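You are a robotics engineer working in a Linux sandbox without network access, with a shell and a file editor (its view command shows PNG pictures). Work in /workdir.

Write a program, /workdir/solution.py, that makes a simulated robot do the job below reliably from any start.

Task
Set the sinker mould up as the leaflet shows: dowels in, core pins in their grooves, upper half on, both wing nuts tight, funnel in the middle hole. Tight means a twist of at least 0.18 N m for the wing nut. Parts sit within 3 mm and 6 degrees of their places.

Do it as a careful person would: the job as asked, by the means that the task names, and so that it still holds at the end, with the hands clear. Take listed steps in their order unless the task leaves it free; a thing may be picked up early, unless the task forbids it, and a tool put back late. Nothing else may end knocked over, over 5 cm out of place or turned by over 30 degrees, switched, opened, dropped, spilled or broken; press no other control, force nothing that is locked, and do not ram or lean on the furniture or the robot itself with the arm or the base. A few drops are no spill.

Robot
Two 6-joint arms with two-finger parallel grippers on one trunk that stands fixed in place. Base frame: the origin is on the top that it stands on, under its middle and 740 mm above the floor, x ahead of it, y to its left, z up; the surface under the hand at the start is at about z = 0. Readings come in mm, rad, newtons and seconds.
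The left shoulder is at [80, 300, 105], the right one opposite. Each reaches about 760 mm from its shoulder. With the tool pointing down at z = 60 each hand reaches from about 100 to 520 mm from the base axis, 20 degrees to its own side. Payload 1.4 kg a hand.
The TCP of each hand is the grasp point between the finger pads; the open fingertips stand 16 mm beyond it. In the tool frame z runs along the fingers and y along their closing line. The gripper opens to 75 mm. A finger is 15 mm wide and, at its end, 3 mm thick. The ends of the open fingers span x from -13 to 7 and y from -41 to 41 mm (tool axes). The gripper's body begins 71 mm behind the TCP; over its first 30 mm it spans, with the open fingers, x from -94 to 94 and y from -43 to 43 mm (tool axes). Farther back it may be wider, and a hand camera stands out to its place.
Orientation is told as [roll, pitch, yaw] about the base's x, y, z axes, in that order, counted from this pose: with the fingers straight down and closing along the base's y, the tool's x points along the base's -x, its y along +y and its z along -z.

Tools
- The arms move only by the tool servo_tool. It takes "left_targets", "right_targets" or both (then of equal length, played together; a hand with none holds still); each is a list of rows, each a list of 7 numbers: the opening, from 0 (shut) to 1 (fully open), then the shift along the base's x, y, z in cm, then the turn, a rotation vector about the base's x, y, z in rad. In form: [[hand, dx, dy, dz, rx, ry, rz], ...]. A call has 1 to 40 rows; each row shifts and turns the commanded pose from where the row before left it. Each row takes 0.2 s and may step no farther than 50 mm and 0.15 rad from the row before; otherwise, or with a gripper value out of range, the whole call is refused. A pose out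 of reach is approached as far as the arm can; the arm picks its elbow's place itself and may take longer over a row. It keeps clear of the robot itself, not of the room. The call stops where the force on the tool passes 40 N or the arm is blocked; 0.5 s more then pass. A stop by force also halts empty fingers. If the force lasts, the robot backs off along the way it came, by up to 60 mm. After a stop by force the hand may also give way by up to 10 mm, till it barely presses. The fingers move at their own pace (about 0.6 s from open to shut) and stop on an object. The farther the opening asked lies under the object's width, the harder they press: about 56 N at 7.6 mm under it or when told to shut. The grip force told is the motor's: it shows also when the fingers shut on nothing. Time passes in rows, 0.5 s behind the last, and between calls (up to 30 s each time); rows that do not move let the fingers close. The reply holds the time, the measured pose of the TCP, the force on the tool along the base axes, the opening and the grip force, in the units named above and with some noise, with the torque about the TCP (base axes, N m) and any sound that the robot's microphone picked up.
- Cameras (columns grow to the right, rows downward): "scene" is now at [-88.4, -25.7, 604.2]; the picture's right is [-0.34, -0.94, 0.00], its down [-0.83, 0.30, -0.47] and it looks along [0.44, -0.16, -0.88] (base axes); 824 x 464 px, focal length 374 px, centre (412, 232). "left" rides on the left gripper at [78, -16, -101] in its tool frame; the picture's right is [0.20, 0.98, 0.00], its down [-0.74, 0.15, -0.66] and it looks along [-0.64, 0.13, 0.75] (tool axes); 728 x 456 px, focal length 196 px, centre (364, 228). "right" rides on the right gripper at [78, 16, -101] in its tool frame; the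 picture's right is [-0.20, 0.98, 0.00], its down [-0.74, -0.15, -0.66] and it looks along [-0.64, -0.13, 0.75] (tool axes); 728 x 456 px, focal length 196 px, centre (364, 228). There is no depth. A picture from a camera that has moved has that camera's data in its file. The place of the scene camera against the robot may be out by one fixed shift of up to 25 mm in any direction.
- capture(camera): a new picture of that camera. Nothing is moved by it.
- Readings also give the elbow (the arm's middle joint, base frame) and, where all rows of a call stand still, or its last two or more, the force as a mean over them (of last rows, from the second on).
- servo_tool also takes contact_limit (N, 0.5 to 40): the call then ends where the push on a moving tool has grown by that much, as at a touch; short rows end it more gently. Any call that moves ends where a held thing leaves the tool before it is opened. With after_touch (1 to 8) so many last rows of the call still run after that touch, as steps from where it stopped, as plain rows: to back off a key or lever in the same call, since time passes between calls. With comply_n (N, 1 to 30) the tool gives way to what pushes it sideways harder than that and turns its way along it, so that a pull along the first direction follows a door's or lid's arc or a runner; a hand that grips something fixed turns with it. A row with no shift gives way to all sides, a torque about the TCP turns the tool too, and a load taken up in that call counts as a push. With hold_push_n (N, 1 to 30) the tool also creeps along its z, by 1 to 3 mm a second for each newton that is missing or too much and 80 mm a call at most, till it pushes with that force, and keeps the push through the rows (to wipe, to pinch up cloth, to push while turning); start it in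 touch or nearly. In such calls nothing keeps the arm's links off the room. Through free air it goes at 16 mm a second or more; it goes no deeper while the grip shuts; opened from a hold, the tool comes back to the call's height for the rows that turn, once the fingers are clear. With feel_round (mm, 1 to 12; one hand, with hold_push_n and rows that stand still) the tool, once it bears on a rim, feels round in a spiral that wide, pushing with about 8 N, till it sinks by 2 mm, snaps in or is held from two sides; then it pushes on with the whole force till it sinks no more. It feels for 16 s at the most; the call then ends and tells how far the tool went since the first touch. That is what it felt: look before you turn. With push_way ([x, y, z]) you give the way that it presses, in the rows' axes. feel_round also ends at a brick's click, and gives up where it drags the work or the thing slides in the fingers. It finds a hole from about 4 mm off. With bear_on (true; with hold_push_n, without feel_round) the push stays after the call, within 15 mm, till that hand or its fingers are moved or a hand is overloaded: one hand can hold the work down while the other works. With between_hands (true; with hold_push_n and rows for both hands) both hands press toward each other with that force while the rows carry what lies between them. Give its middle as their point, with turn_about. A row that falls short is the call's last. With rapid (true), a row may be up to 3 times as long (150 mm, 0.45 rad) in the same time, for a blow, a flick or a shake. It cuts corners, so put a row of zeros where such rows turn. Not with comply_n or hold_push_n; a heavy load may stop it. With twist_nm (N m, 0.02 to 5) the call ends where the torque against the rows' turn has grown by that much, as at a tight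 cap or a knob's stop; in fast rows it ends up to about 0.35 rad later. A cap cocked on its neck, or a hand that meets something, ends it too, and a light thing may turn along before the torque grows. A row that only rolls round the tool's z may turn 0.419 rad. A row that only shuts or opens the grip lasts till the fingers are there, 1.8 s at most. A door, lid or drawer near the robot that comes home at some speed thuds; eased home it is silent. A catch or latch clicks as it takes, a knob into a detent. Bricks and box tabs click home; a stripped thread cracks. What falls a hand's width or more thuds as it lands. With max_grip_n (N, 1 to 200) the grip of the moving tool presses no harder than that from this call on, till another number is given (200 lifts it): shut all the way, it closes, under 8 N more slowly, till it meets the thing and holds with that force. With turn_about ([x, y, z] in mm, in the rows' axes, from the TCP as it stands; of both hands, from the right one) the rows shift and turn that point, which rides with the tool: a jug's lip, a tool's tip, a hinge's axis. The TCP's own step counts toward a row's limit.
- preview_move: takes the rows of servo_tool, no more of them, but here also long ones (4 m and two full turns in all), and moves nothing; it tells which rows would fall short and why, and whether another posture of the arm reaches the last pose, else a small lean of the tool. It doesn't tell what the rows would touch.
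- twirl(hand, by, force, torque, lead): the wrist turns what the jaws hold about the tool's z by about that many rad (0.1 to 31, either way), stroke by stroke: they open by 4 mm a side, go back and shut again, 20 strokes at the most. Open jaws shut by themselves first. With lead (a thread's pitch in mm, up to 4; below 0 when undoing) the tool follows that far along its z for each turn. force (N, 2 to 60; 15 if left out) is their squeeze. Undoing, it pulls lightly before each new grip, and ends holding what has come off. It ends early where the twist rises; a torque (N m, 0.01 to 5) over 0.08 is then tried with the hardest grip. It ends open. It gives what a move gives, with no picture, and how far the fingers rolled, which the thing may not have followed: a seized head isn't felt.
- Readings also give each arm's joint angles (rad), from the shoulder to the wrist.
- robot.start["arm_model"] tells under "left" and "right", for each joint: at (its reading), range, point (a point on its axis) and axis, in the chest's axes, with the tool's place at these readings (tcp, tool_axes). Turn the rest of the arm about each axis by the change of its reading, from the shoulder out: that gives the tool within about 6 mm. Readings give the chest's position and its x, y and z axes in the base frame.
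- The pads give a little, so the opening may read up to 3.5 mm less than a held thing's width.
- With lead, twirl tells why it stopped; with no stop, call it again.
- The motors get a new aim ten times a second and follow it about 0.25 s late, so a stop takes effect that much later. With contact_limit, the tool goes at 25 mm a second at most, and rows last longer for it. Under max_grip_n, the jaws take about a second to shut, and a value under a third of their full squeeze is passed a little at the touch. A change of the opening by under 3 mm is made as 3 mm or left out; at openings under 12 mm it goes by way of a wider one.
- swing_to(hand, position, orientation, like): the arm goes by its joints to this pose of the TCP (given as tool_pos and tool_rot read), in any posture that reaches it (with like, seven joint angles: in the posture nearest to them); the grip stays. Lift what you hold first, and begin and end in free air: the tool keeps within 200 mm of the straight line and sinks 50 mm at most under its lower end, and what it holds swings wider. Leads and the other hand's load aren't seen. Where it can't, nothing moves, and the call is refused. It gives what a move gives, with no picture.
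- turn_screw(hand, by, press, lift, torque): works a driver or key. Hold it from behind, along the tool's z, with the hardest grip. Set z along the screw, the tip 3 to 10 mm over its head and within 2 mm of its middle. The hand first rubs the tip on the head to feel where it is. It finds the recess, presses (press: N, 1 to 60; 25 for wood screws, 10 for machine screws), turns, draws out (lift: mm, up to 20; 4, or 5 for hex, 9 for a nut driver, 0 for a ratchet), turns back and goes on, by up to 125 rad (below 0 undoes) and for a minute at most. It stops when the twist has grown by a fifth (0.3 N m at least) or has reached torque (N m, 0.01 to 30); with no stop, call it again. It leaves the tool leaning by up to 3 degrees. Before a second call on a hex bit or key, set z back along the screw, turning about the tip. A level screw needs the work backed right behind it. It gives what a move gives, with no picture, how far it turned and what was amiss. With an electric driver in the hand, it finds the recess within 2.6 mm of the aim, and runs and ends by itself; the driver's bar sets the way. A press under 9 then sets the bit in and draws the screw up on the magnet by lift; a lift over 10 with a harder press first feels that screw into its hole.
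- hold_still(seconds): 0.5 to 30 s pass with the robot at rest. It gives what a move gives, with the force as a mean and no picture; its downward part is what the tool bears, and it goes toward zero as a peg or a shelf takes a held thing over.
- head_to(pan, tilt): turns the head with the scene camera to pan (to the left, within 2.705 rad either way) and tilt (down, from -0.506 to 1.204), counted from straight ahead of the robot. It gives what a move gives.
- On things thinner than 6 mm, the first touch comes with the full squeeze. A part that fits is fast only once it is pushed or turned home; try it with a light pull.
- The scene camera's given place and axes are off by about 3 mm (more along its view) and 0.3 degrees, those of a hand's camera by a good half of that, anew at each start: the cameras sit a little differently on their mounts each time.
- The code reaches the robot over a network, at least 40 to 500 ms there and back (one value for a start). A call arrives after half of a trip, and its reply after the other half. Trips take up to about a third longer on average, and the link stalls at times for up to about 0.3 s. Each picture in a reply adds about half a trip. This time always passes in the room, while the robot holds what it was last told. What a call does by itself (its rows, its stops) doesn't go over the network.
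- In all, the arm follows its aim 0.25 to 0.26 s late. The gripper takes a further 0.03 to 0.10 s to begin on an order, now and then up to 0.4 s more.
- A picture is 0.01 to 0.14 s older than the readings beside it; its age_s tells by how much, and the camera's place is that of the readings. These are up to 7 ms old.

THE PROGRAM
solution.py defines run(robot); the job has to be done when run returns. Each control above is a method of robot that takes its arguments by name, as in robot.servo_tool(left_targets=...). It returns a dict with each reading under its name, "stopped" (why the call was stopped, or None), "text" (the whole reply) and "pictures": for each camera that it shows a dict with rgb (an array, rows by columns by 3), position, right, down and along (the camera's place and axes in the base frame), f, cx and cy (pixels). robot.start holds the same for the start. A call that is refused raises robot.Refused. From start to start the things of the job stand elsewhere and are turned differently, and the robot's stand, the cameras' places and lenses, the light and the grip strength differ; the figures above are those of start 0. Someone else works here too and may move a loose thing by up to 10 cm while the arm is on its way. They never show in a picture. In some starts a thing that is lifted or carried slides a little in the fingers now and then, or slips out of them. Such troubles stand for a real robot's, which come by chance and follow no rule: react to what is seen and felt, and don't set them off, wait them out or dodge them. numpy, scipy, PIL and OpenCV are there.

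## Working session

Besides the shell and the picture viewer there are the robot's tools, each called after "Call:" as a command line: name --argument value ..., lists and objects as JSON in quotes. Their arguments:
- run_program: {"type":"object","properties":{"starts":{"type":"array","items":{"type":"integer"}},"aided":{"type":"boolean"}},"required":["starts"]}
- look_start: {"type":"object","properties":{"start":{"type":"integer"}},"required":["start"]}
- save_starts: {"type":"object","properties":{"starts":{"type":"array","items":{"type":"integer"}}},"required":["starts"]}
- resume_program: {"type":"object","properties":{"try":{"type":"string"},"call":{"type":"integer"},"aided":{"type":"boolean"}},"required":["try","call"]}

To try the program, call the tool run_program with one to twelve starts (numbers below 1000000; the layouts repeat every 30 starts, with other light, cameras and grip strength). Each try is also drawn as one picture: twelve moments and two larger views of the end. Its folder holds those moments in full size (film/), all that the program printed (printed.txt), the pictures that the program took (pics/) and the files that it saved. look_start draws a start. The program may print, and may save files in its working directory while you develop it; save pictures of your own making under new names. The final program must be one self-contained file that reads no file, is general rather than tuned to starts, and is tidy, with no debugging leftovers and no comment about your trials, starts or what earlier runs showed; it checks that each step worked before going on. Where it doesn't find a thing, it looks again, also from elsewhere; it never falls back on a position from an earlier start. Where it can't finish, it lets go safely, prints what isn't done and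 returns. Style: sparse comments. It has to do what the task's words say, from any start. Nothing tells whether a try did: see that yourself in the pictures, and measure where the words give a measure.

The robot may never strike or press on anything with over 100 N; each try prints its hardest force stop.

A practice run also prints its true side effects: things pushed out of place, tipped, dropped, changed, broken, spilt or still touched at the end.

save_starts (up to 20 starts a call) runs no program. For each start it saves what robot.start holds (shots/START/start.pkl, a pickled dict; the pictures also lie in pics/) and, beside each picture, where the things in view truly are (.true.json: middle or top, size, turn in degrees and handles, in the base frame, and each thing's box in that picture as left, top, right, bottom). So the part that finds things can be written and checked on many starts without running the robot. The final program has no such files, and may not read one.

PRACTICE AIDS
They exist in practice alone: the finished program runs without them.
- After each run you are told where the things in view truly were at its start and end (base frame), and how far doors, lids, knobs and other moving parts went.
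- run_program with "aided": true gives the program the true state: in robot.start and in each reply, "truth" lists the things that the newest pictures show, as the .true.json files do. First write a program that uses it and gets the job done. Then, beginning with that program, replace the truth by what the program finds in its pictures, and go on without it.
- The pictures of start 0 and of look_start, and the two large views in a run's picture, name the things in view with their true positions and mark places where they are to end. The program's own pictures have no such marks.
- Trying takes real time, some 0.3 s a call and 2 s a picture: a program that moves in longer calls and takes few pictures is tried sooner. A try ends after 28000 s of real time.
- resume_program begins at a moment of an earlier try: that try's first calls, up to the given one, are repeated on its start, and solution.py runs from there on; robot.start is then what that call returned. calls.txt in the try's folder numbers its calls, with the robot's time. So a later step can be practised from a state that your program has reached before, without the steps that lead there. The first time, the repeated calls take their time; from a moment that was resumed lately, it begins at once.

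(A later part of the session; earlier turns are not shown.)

```bash
cd /workdir; for r in runs/034_*; do echo $r; grep -E "^twists" $r/notes.txt | cut -c1-220; done
```

```text
runs/034_start72
twists [0.07 0.06 0.08 0.07 0.11 0.06 0.04 0.08 0.05 0.03 0.08 0.04 0.04 0.06 0.03 0.02] 38.0 [ 2.4   3.58 -2.64]
twists [ 0.06  0.05  0.02  0.05  0.11  0.02  0.08  0.01  0.06  0.1  -0.01 -0.03  0.02  0.    0.07  0.05] 38.2 [ 2.81  3.51 -0.05]
twists [0.11 0.03 0.05 0.06 0.03 0.06 0.03 0.08 0.08 0.08 0.02 0.   0.1  0.01 0.02 0.  ] 38.2 [ 1.54  1.97 -0.73]
twists [0.07 0.   0.04 0.04 0.07 0.09 0.07 0.01 0.05 0.08 0.04 0.05 0.02 0.04 0.03 0.1 ] 38.2 [ 2.19  2.87 -2.31]
twists [0.24 0.27 0.37 0.37] 38.2 [-1.68 -4.3  -0.15]
twists [0.06 0.08 0.04 0.07 0.07 0.06 0.   0.05 0.08 0.07 0.05 0.04 0.06 0.02 0.02 0.05] 38.2 [  3.37  -2.8  -10.54]
twists [0.02 0.02 0.03 0.   0.07 0.09 0.03 0.08 0.05 0.07 0.05 0.02 0.07 0.09 0.05 0.07] 38.2 [ 2.53 -2.73 -2.34]
twists [0.05 0.05 0.06 0.04 0.04 0.03 0.04 0.04 0.01 0.09 0.07 0.04 0.06 0.07 0.01 0.1 ] 38.2 [ 1.03 -0.71 -0.06]
twists [0.26 0.31 0.32 0.36] 38.2 [-2.39  2.09 -3.07]
runs/034_start74
twists [0.02 0.07 0.05 0.06 0.07 0.05 0.09 0.02 0.05 0.05 0.07 0.03 0.   0.02 0.03 0.04] 38.1 [ 3.05  2.7  -0.21]
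twists [0.04 0.02 0.01 0.05 0.05 0.   0.09 0.06 0.06 0.   0.08 0.03 0.03 0.06 0.04 0.05] 38.1 [1.35 0.31 3.1 ]
twists [-0.01  0.09  0.05  0.05  0.06  0.05  0.08  0.08  0.05  0.08  0.06  0.05  0.02  0.06  0.05  0.07] 38.1 [ 3.32  5.74 -2.7 ]
twists [0.18 0.23 0.31 0.39] 38.1 [ 0.87 -2.14  0.29]
twists [ 0.05  0.06  0.06  0.03  0.06  0.03  0.05  0.03  0.06  0.09  0.06  0.05  0.05  0.04 -0.01  0.04] 38.1 [ 3.76 -2.49 -2.3 ]
twists [ 0.04  0.02  0.03  0.09  0.05  0.03  0.07  0.04  0.08  0.11  0.04  0.04  0.03  0.04 -0.02  0.03] 38.1 [ 5.44 -4.27 -5.4 ]
twists [0.   0.05 0.02 0.02 0.01 0.04 0.05 0.03 0.06 0.05 0.04 0.04 0.05 0.03 0.06 0.16] 38.1 [ 2.7  -3.31  0.24]
twists [0.26 0.33 0.44] 38.1 [-1.57  1.17  0.43]
runs/034_start79
twists [0.05 0.04 0.05 0.07 0.03 0.03 0.06 0.04 0.05 0.08 0.05 0.07 0.08 0.06 0.1  0.07] 38.1 [  3.37   5.46 -14.77]
twists [0.04 0.03 0.06 0.03 0.05 0.03 0.05 0.06 0.04 0.04 0.08 0.06 0.05 0.13 0.09 0.03] 38.1 [ 1.21  1.55 -2.11]
twists [0.06 0.06 0.02 0.03 0.04 0.04 0.05 0.05 0.09 0.08 0.07 0.09 0.07 0.09 0.08 0.06] 37.9 [ 4.01  4.73 -2.95]
twists [0.05 0.07 0.04 0.03 0.02 0.02 0.04 0.04 0.06 0.05 0.08 0.08 0.09 0.04 0.08 0.13] 38.1 [ 4.15  2.73 -0.43]
twists [0.24 0.29 0.38] 38.1 [-1.97 -1.52 -3.  ]
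twists [ 0.03  0.02  0.02 -0.01  0.11  0.02  0.04  0.03  0.05  0.04  0.03  0.03  0.04  0.05  0.06  0.06] 38.1 [ 0.69 -2.49  5.11]
twists [0.04 0.05 0.04 0.05 0.03 0.06 0.   0.05 0.01 0.04 0.07 0.04 0.06 0.05 0.09 0.02] 38.1 [ 1.48 -2.53  1.82]
twists [0.03 0.06 0.08 0.06 0.09 0.07 0.03 0.03 0.12 0.1  0.03 0.04 0.01 0.07 0.03 0.11] 38.1 [ 4.35 -4.76 -0.72]
twists [0.07 0.07 0.01 0.04 0.06 0.06 0.03 0.06 0.03 0.05 0.   0.02 0.06 0.04 0.09 0.12] 38.1 [ 4.16 -6.38  0.25]
twists [0.23 0.28 0.38] 38.1 [-0.41  1.1   1.9 ]
runs/034_start81
twists [0.07 0.09 0.03 0.05 0.04 0.06 0.06 0.1  0.03 0.04 0.09 0.08 0.06 0.03 0.05 0.04] 38.2 [  1.64   3.83 -10.19]
twists [0.07 0.04 0.06 0.07 0.02 0.03 0.02 0.   0.05 0.1  0.04 0.07 0.06 0.07 0.06 0.04] 38.2 [ 4.55  2.47 -3.44]
twists [0.02 0.06 0.02 0.03 0.06 0.02 0.07 0.05 0.03 0.06 0.04 0.04 0.03 0.03 0.04 0.15] 38.2 [ 1.76 -0.55  4.73]
twists [0.19 0.27 0.35 0.42] 38.2 [ 0.44 -2.08 -1.87]
twists [0.06 0.05 0.08 0.1  0.05 0.04 0.04 0.05 0.02 0.06 0.06 0.07 0.12 0.05 0.04 0.05] 38.0 [ 1.08  1.62 -1.24]
twists [0.02 0.05 0.05 0.04 0.05 0.05 0.05 0.05 0.06 0.05 0.06 0.09 0.03 0.05 0.04 0.04] 38.0 [1.17 3.06 0.5 ]
twists [0.05 0.06 0.04 0.05 0.09 0.02 0.03 0.03 0.05 0.02 0.07 0.01 0.02 0.08 0.06 0.11] 38.0 [ 2.97  4.86 -2.18]
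twists [0.22 0.26 0.36 0.38] 38.2 [-0.04 -2.31  0.04]
runs/034_start86
twists [0.05 0.05 0.08 0.06 0.05 0.06 0.08 0.09 0.05 0.1  0.07 0.06 0.04 0.06 0.01 0.05] 38.1 [ 2.34 -3.77 -0.8 ]
twists [ 0.07  0.06  0.07  0.1   0.05  0.07  0.05  0.04  0.08  0.1   0.01  0.03  0.04  0.06 -0.03  0.04] 38.1 [ 0.51  1.49 -2.44]
twists [0.19 0.2  0.25 0.34 0.36] 38.1 [-3.46  2.66 -3.45]
twists [0.08 0.02 0.07 0.08 0.08 0.09 0.08 0.05 0.04 0.04 0.06 0.02 0.07 0.05 0.01 0.04] 38.1 [ 4.2  -1.58 -5.67]
twists [0.01 0.02 0.04 0.05 0.02 0.06 0.03 0.02 0.03 0.03 0.04 0.1  0.03 0.04 0.04 0.04] 38.1 [ 0.31 -0.58  0.59]
twists [0.09 0.04 0.07 0.03 0.07 0.06 0.05 0.04 0.07 0.03 0.09 0.07 0.04 0.03 0.04 0.03] 38.1 [ 2.79 -1.34 -4.42]
twists [0.04 0.04 0.08 0.05 0.06 0.09 0.03 0.04 0.01 0.07 0.08 0.05 0.01 0.02 0.03 0.12] 38.1 [ 2.13 -1.97  1.95]
twists [0.26 0.28 0.39 0.39] 38.1 [-2.06 -1.44 -2.89]
runs/034_start87
twists [0.   0.04 0.06 0.09 0.04 0.01 0.05 0.02 0.01 0.09 0.05 0.06 0.07 0.03 0.03 0.05] 37.8 [4.5  2.63 0.48]
twists [0.07 0.08 0.07 0.06 0.   0.1  0.08 0.04 0.03 0.07 0.04 0.08 0.03 0.06 0.08 0.09] 38.0 [ 4.09  2.88 -0.33]
twists [0.04 0.07 0.05 0.06 0.04 0.07 0.02 0.03 0.07 0.03 0.06 0.05 0.07 0.04 0.03 0.01] 38.0 [ 3.26  2.31 -0.69]
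twists [ 0.05  0.05  0.03  0.02  0.01  0.04 -0.04  0.07  0.06  0.02  0.04  0.05  0.    0.06  0.03  0.13] 38.0 [4.32 3.01 2.  ]
twists [0.24 0.34 0.44] 38.0 [-0.58 -2.14 -3.42]
twists [0.04 0.03 0.04 0.07 0.05 0.04 0.07 0.08 0.08 0.05 0.07 0.08 0.09 0.05 0.03 0.06] 38.0 [ 1.67 -1.23 -0.49]
twists [0.01 0.06 0.08 0.08 0.05 0.06 0.01 0.01 0.05 0.02 0.06 0.08 0.05 0.02 0.03 0.06] 38.0 [ 3.45 -2.16  0.25]
twists [0.08 0.04 0.09 0.03 0.03 0.03 0.07 0.07 0.03 0.06 0.02 0.04 0.05 0.07 0.06 0.11] 38.0 [ 4.42 -2.52 -4.7 ]
twists [0.25 0.42] 38.0 [-2.53 -0.16 -0.19]
runs/034_start89
twists [0.04 0.08 0.02 0.11 0.06 0.07 0.06 0.04 0.04 0.04 0.07 0.05 0.05 0.   0.04 0.05] 38.0 [1.67 1.45 1.53]
twists [ 0.08  0.03  0.03  0.05 -0.01  0.01  0.05  0.03  0.01  0.04 -0.02  0.06  0.06  0.04  0.03  0.03] 38.0 [ 3.06  2.89 -0.16]
twists [0.02 0.06 0.09 0.05 0.05 0.08 0.06 0.03 0.06 0.02 0.06 0.03 0.04 0.02 0.07 0.04] 38.0 [ 3.76  3.77 -0.43]
twists [0.12 0.29 0.4 ] 38.0 [ 0.24 -0.76 -0.65]
twists [0.07 0.04 0.06 0.05 0.04 0.06 0.02 0.04 0.07 0.1  0.05 0.06 0.1  0.06 0.02 0.07] 38.0 [ 3.28 -3.71  0.4 ]
twists [ 0.1   0.01  0.02  0.07  0.06  0.06  0.04  0.05  0.    0.08  0.03  0.02  0.05  0.03 -0.01 -0.04] 38.0 [ 4.   -2.56 -5.2 ]
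twists [-0.02  0.03  0.01  0.05  0.05  0.    0.03  0.06  0.11  0.06  0.06  0.08 -0.02  0.07  0.03  0.08] 38.0 [ 4.17 -4.7   0.33]
twists [0.1  0.07 0.08 0.07 0.07 0.01 0.04 0.04 0.04 0.09 0.03 0.05 0.09 0.05 0.07 0.1 ] 38.0 [ 2.06 -2.74 -1.42]
twists [0.22 0.31 0.4 ] 38.0 [ 1.37 -0.96  2.8 ]
```

Call:
run_program --starts '[106,113,114,115,110,95,98]' --aided true

```text
start 106: the program ran to its end; ended at 1223 s after 790 calls; force stops 0; side effects: none; picture: runs/035_start106/film.png
truly, at the start (base frame, mm): core pin middle [267.0, 210.0, 28.0], turned -90.0 degrees; core pin middle [267.0, 160.0, 28.0], turned -90.0 degrees; core pin middle [382.0, 210.0, 28.0], turned -90.0 degrees; core pin middle [382.0, 160.0, 28.0], turned -90.0 degrees; steel dowel middle [467.0, -212.0, 28.0], turned -19.0 degrees; steel dowel middle [170.0, -204.0, 14.0], turned 160.0 degrees; upper mould half middle [405.0, 0.0, 30.0], turned -90.0 degrees; pouring funnel middle [268.0, -295.0, 19.0], turned -71.0 degrees; wing nut middle [464.0, -129.0, 22.0], turned -47.0 degrees; wing nut middle [176.0, -123.0, 8.0], turned -77.0 degrees; mould leaflet middle [609.0, -57.0, 133.0], turned -89.0 degrees; casting board middle [340.0, 0.0, 14.0], turned -90.0 degrees; sinker mould middle [266.0, 0.0, 49.0], turned -90.0 degrees
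truly, at the end (base frame, mm): core pin middle [259.0, 16.0, 52.0], turned -90.0 degrees; core pin middle [258.0, -49.0, 52.0], turned -90.0 degrees; core pin middle [259.0, 49.0, 52.0], turned -90.0 degrees; core pin middle [257.0, -17.0, 52.0], turned -90.0 degrees; steel dowel middle [264.0, 68.0, 54.0], turned -29.0 degrees; upper mould half middle [280.0, 0.0, 61.0], turned -91.0 degrees; pouring funnel middle [279.0, 0.0, 78.0], turned -82.0 degrees; wing nut middle [280.0, 85.0, 81.0], turned 123.0 degrees; wing nut middle [280.0, -85.0, 81.0], turned 26.0 degrees
#527 Setback: the wing nut is not where it was.
#535 Setback: the wing nut is not where it was.
#790 The mould is set up.

start 113: the program ran to its end; ended at 1193 s after 778 calls; force stops 0; side effects: none; picture: runs/035_start113/film.png
truly, at the start (base frame, mm): core pin middle [267.0, 210.0, 28.0], turned -90.0 degrees; core pin middle [267.0, 160.0, 28.0], turned -90.0 degrees; core pin middle [382.0, 210.0, 28.0], turned -90.0 degrees; core pin middle [382.0, 160.0, 28.0], turned -90.0 degrees; steel dowel middle [210.0, -177.0, 28.0], turned -174.0 degrees; steel dowel middle [408.0, -279.0, 14.0], turned 94.0 degrees; upper mould half middle [405.0, 0.0, 30.0], turned -90.0 degrees; pouring funnel middle [168.0, -198.0, 19.0], turned 81.0 degrees; wing nut middle [367.0, -219.0, 22.0], turned -94.0 degrees; wing nut middle [268.0, -290.0, 8.0], turned 120.0 degrees; casting board middle [340.0, 0.0, 14.0], turned -90.0 degrees; sinker mould middle [266.0, 0.0, 49.0], turned -90.0 degrees; mould leaflet middle [612.0, -3.0, 133.0], turned -90.0 degrees
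truly, at the end (base frame, mm): core pin middle [258.0, 16.0, 52.0], turned -90.0 degrees; core pin middle [259.0, -50.0, 52.0], turned -90.0 degrees; core pin middle [259.0, 49.0, 52.0], turned -89.0 degrees; core pin middle [257.0, -17.0, 52.0], turned -90.0 degrees; steel dowel middle [264.0, 68.0, 54.0], turned 100.0 degrees; upper mould half middle [280.0, -1.0, 61.0], turned -90.0 degrees; pouring funnel middle [279.0, -1.0, 78.0], turned 13.0 degrees; wing nut middle [280.0, -85.0, 81.0], turned -155.0 degrees; wing nut middle [280.0, 85.0, 81.0], turned -63.0 degrees
#778 The mould is set up.

start 114: the program ran to its end; ended at 1249 s after 825 calls; force stops 0; side effects: none; picture: runs/035_start114/film.png
truly, at the start (base frame, mm): core pin middle [267.0, 210.0, 28.0], turned -90.0 degrees; core pin middle [267.0, 160.0, 28.0], turned -90.0 degrees; core pin middle [382.0, 210.0, 28.0], turned -90.0 degrees; core pin middle [382.0, 160.0, 28.0], turned -90.0 degrees; steel dowel middle [183.0, -224.0, 14.0], turned -148.0 degrees; steel dowel middle [256.0, -308.0, 14.0], turned -114.0 degrees; upper mould half middle [405.0, 0.0, 30.0], turned -90.0 degrees; pouring funnel middle [343.0, -217.0, 33.0], turned -34.0 degrees; wing nut middle [476.0, -161.0, 22.0], turned -42.0 degrees; wing nut middle [409.0, -293.0, 8.0], turned -90.0 degrees; casting board middle [340.0, 0.0, 14.0], turned -90.0 degrees; sinker mould middle [266.0, 0.0, 49.0], turned -90.0 degrees; mould leaflet middle [620.0, 0.0, 133.0], turned -90.0 degrees
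truly, at the end (base frame, mm): core pin middle [259.0, 17.0, 52.0], turned -90.0 degrees; core pin middle [258.0, -49.0, 52.0], turned -90.0 degrees; core pin middle [259.0, 50.0, 52.0], turned -90.0 degrees; core pin middle [258.0, -16.0, 52.0], turned -89.0 degrees; steel dowel middle [264.0, 68.0, 54.0], turned -160.0 degrees; upper mould half middle [280.0, 1.0, 61.0], turned -90.0 degrees; pouring funnel middle [280.0, 0.0, 78.0], turned 2.0 degrees; wing nut middle [280.0, -85.0, 81.0], turned -156.0 degrees; wing nut middle [280.0, 85.0, 81.0], turned 115.0 degrees
#542 Setback: the fingers closed to 0 mm on the wing nut.
#825 The mould is set up.

start 115: the program ran to its end; ended at 1481 s after 901 calls; force stops 0; side effects: none; picture: runs/035_start115/film.png
truly, at the start (base frame, mm): core pin middle [267.0, 260.0, 28.0], turned -90.0 degrees; core pin middle [267.0, 210.0, 28.0], turned -90.0 degrees; core pin middle [382.0, 260.0, 28.0], turned -90.0 degrees; core pin middle [382.0, 210.0, 28.0], turned -90.0 degrees; steel dowel middle [322.0, -278.0, 14.0], turned 84.0 degrees; steel dowel middle [429.0, -197.0, 28.0], turned -79.0 degrees; upper mould half middle [405.0, 50.0, 30.0], turned -90.0 degrees; pouring funnel middle [170.0, -197.0, 19.0], turned -33.0 degrees; wing nut middle [476.0, 1.0, 22.0], turned -24.0 degrees; wing nut middle [341.0, -223.0, 11.0], turned -133.0 degrees; casting board middle [340.0, 50.0, 14.0], turned -90.0 degrees; sinker mould middle [266.0, 50.0, 49.0], turned -90.0 degrees; mould leaflet middle [618.0, 42.0, 133.0], turned -92.0 degrees
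truly, at the end (base frame, mm): core pin middle [258.0, 66.0, 52.0], turned -89.0 degrees; core pin middle [258.0, 1.0, 52.0], turned -90.0 degrees; core pin middle [258.0, 99.0, 52.0], turned -90.0 degrees; core pin middle [258.0, 33.0, 52.0], turned -90.0 degrees; upper mould half middle [280.0, 51.0, 61.0], turned -90.0 degrees; pouring funnel middle [280.0, 51.0, 78.0], turned 166.0 degrees; wing nut middle [280.0, -35.0, 81.0], turned 24.0 degrees; wing nut middle [280.0, 135.0, 81.0], turned 53.0 degrees
#349 Setback: the right hand was stopped: stopped in row 20 (right hand): the held thing left the tool; the commanded pose is now the measured one.
#370 Setback: the wing nut was not where it had been.
#901 The mould is set up.

start 110: the program ran to its end; ended at 1673 s after 903 calls; force stops 0; side effects: none; picture: runs/035_start110/film.png
truly, at the start (base frame, mm): core pin middle [267.0, 310.0, 28.0], turned -90.0 degrees; core pin middle [267.0, 260.0, 28.0], turned -90.0 degrees; core pin middle [382.0, 310.0, 28.0], turned -90.0 degrees; core pin middle [382.0, 260.0, 28.0], turned -90.0 degrees; steel dowel middle [330.0, -216.0, 14.0], turned -179.0 degrees; steel dowel middle [385.0, -203.0, 14.0], turned -140.0 degrees; upper mould half middle [405.0, 100.0, 30.0], turned -90.0 degrees; pouring funnel middle [450.0, -47.0, 33.0], turned 135.0 degrees; wing nut middle [175.0, -107.0, 8.0], turned -139.0 degrees; wing nut middle [266.0, -183.0, 8.0], turned -165.0 degrees; casting board middle [340.0, 100.0, 14.0], turned -90.0 degrees; sinker mould middle [266.0, 100.0, 49.0], turned -90.0 degrees; mould leaflet middle [626.0, 4.0, 133.0], turned -92.0 degrees
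truly, at the end (base frame, mm): core pin middle [256.0, 116.0, 52.0], turned -90.0 degrees; core pin middle [255.0, 49.0, 52.0], turned -90.0 degrees; core pin middle [244.0, 148.0, 52.0], turned -89.0 degrees; core pin middle [251.0, 82.0, 52.0], turned -89.0 degrees; steel dowel middle [294.0, 31.0, 54.0], turned -147.0 degrees; steel dowel middle [261.0, 167.0, 54.0], turned 30.0 degrees; upper mould half middle [277.0, 100.0, 61.0], turned -90.0 degrees; pouring funnel middle [277.0, 100.0, 78.0], turned 81.0 degrees; wing nut middle [279.0, 14.0, 81.0], turned -72.0 degrees; wing nut middle [278.0, 184.0, 81.0], turned -43.0 degrees; sinker mould middle [264.0, 99.0, 49.0], turned -90.0 degrees
#378 Setback: the wing nut is not where it was.
#903 The mould is set up.

start 95: the program ran to its end; ended at 1356 s after 850 calls; force stops 0; side effects: none; picture: runs/035_start95/film.png
truly, at the start (base frame, mm): core pin middle [267.0, 210.0, 28.0], turned -90.0 degrees; core pin middle [267.0, 160.0, 28.0], turned -90.0 degrees; core pin middle [382.0, 210.0, 28.0], turned -90.0 degrees; core pin middle [382.0, 160.0, 28.0], turned -90.0 degrees; steel dowel middle [169.0, -234.0, 14.0], turned -50.0 degrees; steel dowel middle [467.0, -180.0, 28.0], turned -78.0 degrees; upper mould half middle [405.0, 0.0, 30.0], turned -90.0 degrees; pouring funnel middle [388.0, -246.0, 33.0], turned 14.0 degrees; wing nut middle [241.0, -258.0, 22.0], turned -20.0 degrees; wing nut middle [163.0, -133.0, 8.0], turned 56.0 degrees; casting board middle [340.0, 0.0, 14.0], turned -90.0 degrees; sinker mould middle [266.0, 0.0, 49.0], turned -90.0 degrees; mould leaflet middle [613.0, -1.0, 133.0], turned -87.0 degrees
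truly, at the end (base frame, mm): core pin middle [259.0, 16.0, 52.0], turned -90.0 degrees; core pin middle [259.0, -49.0, 52.0], turned -90.0 degrees; core pin middle [258.0, 49.0, 52.0], turned -91.0 degrees; core pin middle [258.0, -17.0, 52.0], turned -91.0 degrees; steel dowel middle [264.0, 68.0, 54.0], turned 0.0 degrees; upper mould half middle [280.0, -1.0, 61.0], turned -90.0 degrees; pouring funnel middle [280.0, 0.0, 78.0], turned 33.0 degrees; wing nut middle [280.0, 85.0, 81.0], turned -59.0 degrees; wing nut middle [280.0, -85.0, 81.0], turned 27.0 degrees
#317 Setback: the upper half slipped out of the fingers.
#850 The mould is set up.

start 98: the program ran to its end; ended at 1104 s after 610 calls; force stops 0; side effects: none; picture: runs/035_start98/film.png
truly, at the start (base frame, mm): core pin middle [267.0, 210.0, 28.0], turned -90.0 degrees; core pin middle [267.0, 160.0, 28.0], turned -90.0 degrees; core pin middle [382.0, 210.0, 28.0], turned -90.0 degrees; core pin middle [382.0, 160.0, 28.0], turned -90.0 degrees; steel dowel middle [370.0, -241.0, 28.0], turned 0.0 degrees; steel dowel middle [352.0, -278.0, 14.0], turned 126.0 degrees; upper mould half middle [405.0, 0.0, 30.0], turned -90.0 degrees; pouring funnel middle [450.0, -214.0, 33.0], turned 178.0 degrees; wing nut middle [333.0, -218.0, 22.0], turned -106.0 degrees; wing nut middle [316.0, -293.0, 8.0], turned 93.0 degrees; casting board middle [340.0, 0.0, 14.0], turned -90.0 degrees; mould leaflet middle [607.0, 41.0, 133.0], turned -91.0 degrees; sinker mould middle [266.0, 0.0, 49.0], turned -90.0 degrees
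truly, at the end (base frame, mm): core pin middle [258.0, 16.0, 52.0], turned -89.0 degrees; core pin middle [258.0, -16.0, 52.0], turned -90.0 degrees; upper mould half middle [279.0, 1.0, 61.0], turned -90.0 degrees; pouring funnel middle [451.0, -215.0, 33.0], turned 177.0 degrees; wing nut middle [280.0, -85.0, 81.0], turned -158.0 degrees; wing nut middle [142.0, 37.0, 8.0], turned -98.0 degrees; sinker mould middle [266.0, 0.0, 49.0], turned -90.0 degrees; casting board middle [340.0, 0.0, 14.0], turned -90.0 degrees
#347 Setback: the hand does not get to the wing nut.
#582 Setback: no free way for the left hand.
#607 Setback: a wing nut cannot be found.
#607 Cannot go on: a wing nut cannot be found.
#610 The left hand is not parked: no free way for the left hand.
#610 Not done: wing nut, funnel.
```

```bash
cd /workdir; cat f.sh sh.sh; grep -n -E "PLAN|STOP|confirm|Setback|JUMP" runs/035_start110/notes.txt | cut -c1-170 | head -80
```

```text
f () 
{ 
    awk -v a=$2 -v b=$3 '{ if (match($0,/#[0-9]+/)) n=substr($0,RSTART+1,RLENGTH-1)+0; if (n>=a && n<=b) print }' runs/$1/notes.txt | grep -v "JUMP\|twists" | sed 's/  */ /g; s/\[ /[/g; s/wing nut/nut/' | cut -c1-${4:-135}
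}
#!/bin/bash
# sh.sh run pattern
grep -E "${2:-PLAN|STOP|Setback|AGAIN|twists|confirm|Cannot|Not done|set up}" /workdir/runs/$1/notes.txt | sed 's/  */ /g; s/\[ /[/g' | cut -c1-${3:-150}
8:#54 JUMP right [ 0.  -0.2  0.2  0.1  0.1 -0.1] (38, 40) 2.0
10:#56 JUMP right [-0.6  0.1  0.1  0.1 -0.1  0.1] (68, 68) 1.9
16:PLAN dowel 5.3 right 12 -10,-316,27 y29 p7 r0 -> -44,-68,70 y45 p7 r0 True
27:PLAN dowel 8.9 right 12 45,-303,27 y40 p0 r0 -> -130,-150,41 y0 p0 r0 False
37:PLAN dowel 4.9 left 12 -129,-149,41 y9 p0 r0 -> -76,68,70 y-135 p0 r0 True
50:PLAN core pin 6.7 left 14 -92,158,38 y0 p0 r9 -> -103,-49,63 y0 p0 r0 True
62:PLAN core pin 4.8 right 14 -108,-50,61 y0 p8 r0 -> -107,-49,60 y0 p10 r0 True
76:PLAN core pin 6.2 left 14 19,160,36 y0 p10 r0 -> -107,-16,60 y0 p10 r0 True
90:PLAN core pin 7.2 left 14 -93,203,36 y1 p0 r39 -> -103,16,63 y0 p0 r0 True
106:PLAN core pin 7.3 left 14 17,210,38 y0 p21 r0 -> -107,49,62 y0 p20 r0 True
117:#308 confirm dowel 0.88 [-44.1 -68.2  53.8] t0 | err [-0.1 -0.2 -0.2] t0 [ 0.6  0.  -0.9]
118:#308 confirm dowel 0.61 [-76.   68.2  53.6] t1 | err [ 0.   0.2 -0.4] t0 [-0.2  0.1  0.2]
119:#308 confirm core pin 0.71 [-81.6 -49.3  51.8] t92 | err [ 0.4 -0.3 -0.2] t90 [ 0.5 -0.3  0.5]
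120:#308 confirm core pin 0.71 [-81.2 -16.6  52.1] t91 | err [0.8 0.4 0.1] t90 [-0.  -0.1 -0.1]
121:#308 confirm core pin 0.70 [-81.9  16.4  50.9] t92 | err [ 0.1  0.4 -1.1] t90 [0.6 0.5 0.3]
122:#308 confirm core pin 0.70 [-81.2  49.3  51.8] t91 | err [ 0.8  0.3 -0.2] t90 [ 0.8 -0.2  0.1]
125:PLAN upper half 5.0 left 56 65,0,44 y-90 p0 r0 -> -60,0,75 y-89 p0 r0 True
138:PLAN wing nut 17.7 right 12.0 -182,-210,19 y149 p0 r0 -> -225,-20,20 y108 p0 r0 False
148:PLAN wing nut 11.8 left 39 -209,-20,16 y-91 p37 r0 -> -57,-27,93 y60 p-32 r0 False
149:#378 JUMP left [ 3.6  0.1 -2.7 -0.1  0.9 -0.2] (52, 61) 2.0
151:Setback: the wing nut is not where it was.
154:PLAN wing nut 13.7 right 39 -209,-24,17 y88 p-7 r0 -> -63,-38,90 y60 p62 r0 False
163:#418 JUMP right [-1.3 -1.9 -1.1  0.2 -1.2 -0.5] (45, 47) 2.0
167:PLAN wing nut 4.6 left 39 -62,-38,91 y-115 p0 r0 -> -60,-85,105 y45 p0 r0 True
181:#468 JUMP right [ 2.1 -2.6  1.5 -0.2 -0.3 -0.2] (524, 561) 0.2
204:#626 JUMP right [ 0.  0.  0.  0. -0.  0.] (24, 24) 2.0
206:PLAN wing nut 12.4 right 39 -67,-380,17 y104 p-22 r0 -> -63,-38,91 y60 p47 r0 False
207:#628 JUMP right [-0.4  0.5 -0.   0.1  0.1  0. ] (67, 67) 2.0
209:#635 JUMP right [-0.1  0.7 -0.4 -0.1  0.1  0.2] (82, 82) 1.9
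212:#639 JUMP right [-0.2 -0.  -0.3 -0.   0.  -0. ] (78, 78) 2.0
217:#656 JUMP left [-0.  0.  0. -0.  0. -0.] (336, 436) 2.0
219:#658 JUMP left [ 4.6  1.5  0.5 -0.3  0.5 -0.4] (372, 412) 0.2
221:PLAN wing nut 4.6 left 39 -64,-33,90 y-105 p0 r0 -> -60,85,105 y-14 p0 r0 True
226:#672 JUMP left [-0.  0. -0. -0.  0. -0.] (184, 248) 2.0
228:#681 JUMP left [ 3.4  0.2  2.3 -0.   0.9  0.2] (175, 235) 0.3
237:#709 JUMP left [ 0. -0.  0. -0.  0. -0.] (266, 360) 2.0
239:#711 JUMP left [ 4.1  0.4  0.4 -0.1  0.3 -0.9] (453, 584) 0.2
241:#713 JUMP left [-0.  0.  0.  0.  0. -0.] (193, 264) 2.0
243:#716 JUMP left [ 3.1  0.9  1.5 -0.2  1.   0.4] (167, 214) 0.2
261:PLAN funnel 7.0 right 37.5 109,-148,52 y59 p15 r0 -> -60,-1,96 y59 p14 r0 True
270:#849 JUMP left [ 1.9  2.2  2.3 -0.3  0.3 -0.3] (300, 385) 0.2
273:#855 confirm upper half 0.70 [-60.6   0.2  61.2] t0 | err [2.4 0.2 0.2] t0 [-0.3 -0.3  0.2]
274:#855 confirm wing nut 0.77 [-58.9 -85.6  81.2] t1 | err [2.1 0.4 0.2] t0 [ 0.8 -0.5 -0.8]
275:#855 confirm wing nut 0.77 [-59.4  85.1  81.1] t0 | err [3.6 1.1 0.1] t0 [0.5 0.4 0. ]
276:#855 confirm funnel 0.80 [-60.4   0.   77.9] t1 | err [ 2.6  1.  -0.1] t0 [ 0.2 -1.4 -1.8]
281:PLAN funnel 4.0 left 37.5 -60,0,101 y56 p-1 r1 -> -60,0,97 y0 p0 r0 True
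292:#899 confirm upper half 0.74 [-60.6   0.2  61. ] t0 | err [ 2.4  0.2 -0. ] t0 [-0.3 -0.3  0. ]
293:#899 confirm wing nut 0.82 [-59.6 -85.6  81. ] t1 | err [1.4 0.4 0. ] t0 [ 0.1 -0.5 -1. ]
294:#899 confirm wing nut 0.75 [-59.7  85.3  81. ] t1 | err [2.3 1.3 0. ] t0 [ 0.1  0.5 -0.1]
295:#899 confirm funnel 0.81 [-61.   -0.3  77.8] t3 | err [ 2.  -0.3 -0.2] t0 [ 0.3 -0.6 -1.6]
```

```bash
cd /workdir; . ./f.sh; f 035_start98 500 620 | cut -c1-190 | tail -50
```

```text
#507 stroke nut 0.84 [-59.7 -84.9 81.1] t0 | err [0.3 0.1 0.1] t0 0.8
#528 stroke nut 0.85 [-59.7 -84.9 80.7] t0 | err [0.3 0.1 -0.3] t0 0.7
#537 examine nut 0.89 [-59.8 -85.1 81.3] t0 | err [0.2 -0.1 0.3] t0
#539 examine nut 0.85 [-59.9 -85. 80.9] t0 | err [0.1 -0. -0.1] t0
#541 examine nut 0.85 [-23.7 -293. 7.8] t90 | err [0.3 0. -0.2] t90
#543 examine nut 0.83 [-23.7 -292.9 7.8] t90 | err [0.3 0.1 -0.2] t90
PLAN nut 18.0 right 18.0 -29,-292,27 y-45 p0 r0 -> -197,35,28 y72 p0 r0 False
#545 refresh nut 0.84 [-23.5 -293.1 7.5] t90 | err [0.5 -0.1 -0.5] t90
#551 at grip 13.0 miss [-1. -1.7 1.5] shift [0.1 1.1 -0.3] roll -1
 #552 servo_tool STOP stopped in row 2 (right hand): the held thing left the tool; the commanded pose is now the measured one []
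#552 shut 18 r [-1.2 -0.7 -1.2 -0.1 0.1 0.1] F [0.5 0. 0.3] M [0.02 -0.03 -0.02] gap 11.6
#555 lifted nut 0.00 [-25.2 -294.1 24.9] t91 | err [1.8 -2.1 -0.1] t90 [-3.37 3.84 17.25]
#557 brought nut 0.00 [-197.9 38.8 27.2] t90 | err [3.1 1.8 -1.8] t90
#562 laid r [-0.5 0.3 -1.2 0. 0.1 -0. ] F [0.5 0.6 0.4] M [-0.02 -0.01 0. ] gap 11.6
#563 laid nut 0.00 [-200.5 40.3 7.9] t90 | err [2.5 2.3 -1.1] t90
#568 examine nut 0.86 [-202.7 37.8 7.8] t92 | err [0.3 0.8 -0.2] t90
#570 examine nut 0.82 [-202.7 38.3 7.8] t89 | err [0.3 1.3 -0.2] t90
PLAN nut 21.7 left 39 -205,39,17 y-17 p7 r0 -> -201,42,17 y-60 p7 r0 False
#572 refresh nut 0.84 [-202.5 37.5 7.4] t89 | err [0.5 0.5 -0.6] t90
#578 at grip -304.4 miss [1. -1.1 0.3] shift [0.6 -0.4 -0. ] roll -16
#579 shut 39 l [1.1 1.3 0. 0.3 -0. -0. ] F [-0.9 1.5 0.6] M [-0.02 0.02 -0.01] gap 38.3
#582 lifted nut 0.00 [-200.6 37.6 21.1] t90 | err [1.4 0.6 0.1] t90 [-0.35 -0. 12.88]
Setback: no free way for the left hand.
 #587 servo_tool STOP None ['heard: thud']
Setback: a nut cannot be found.
Cannot go on: a nut cannot be found.
The left hand is not parked: no free way for the left hand.
Not done: nut, funnel.
RSS 499 CPU 262
```

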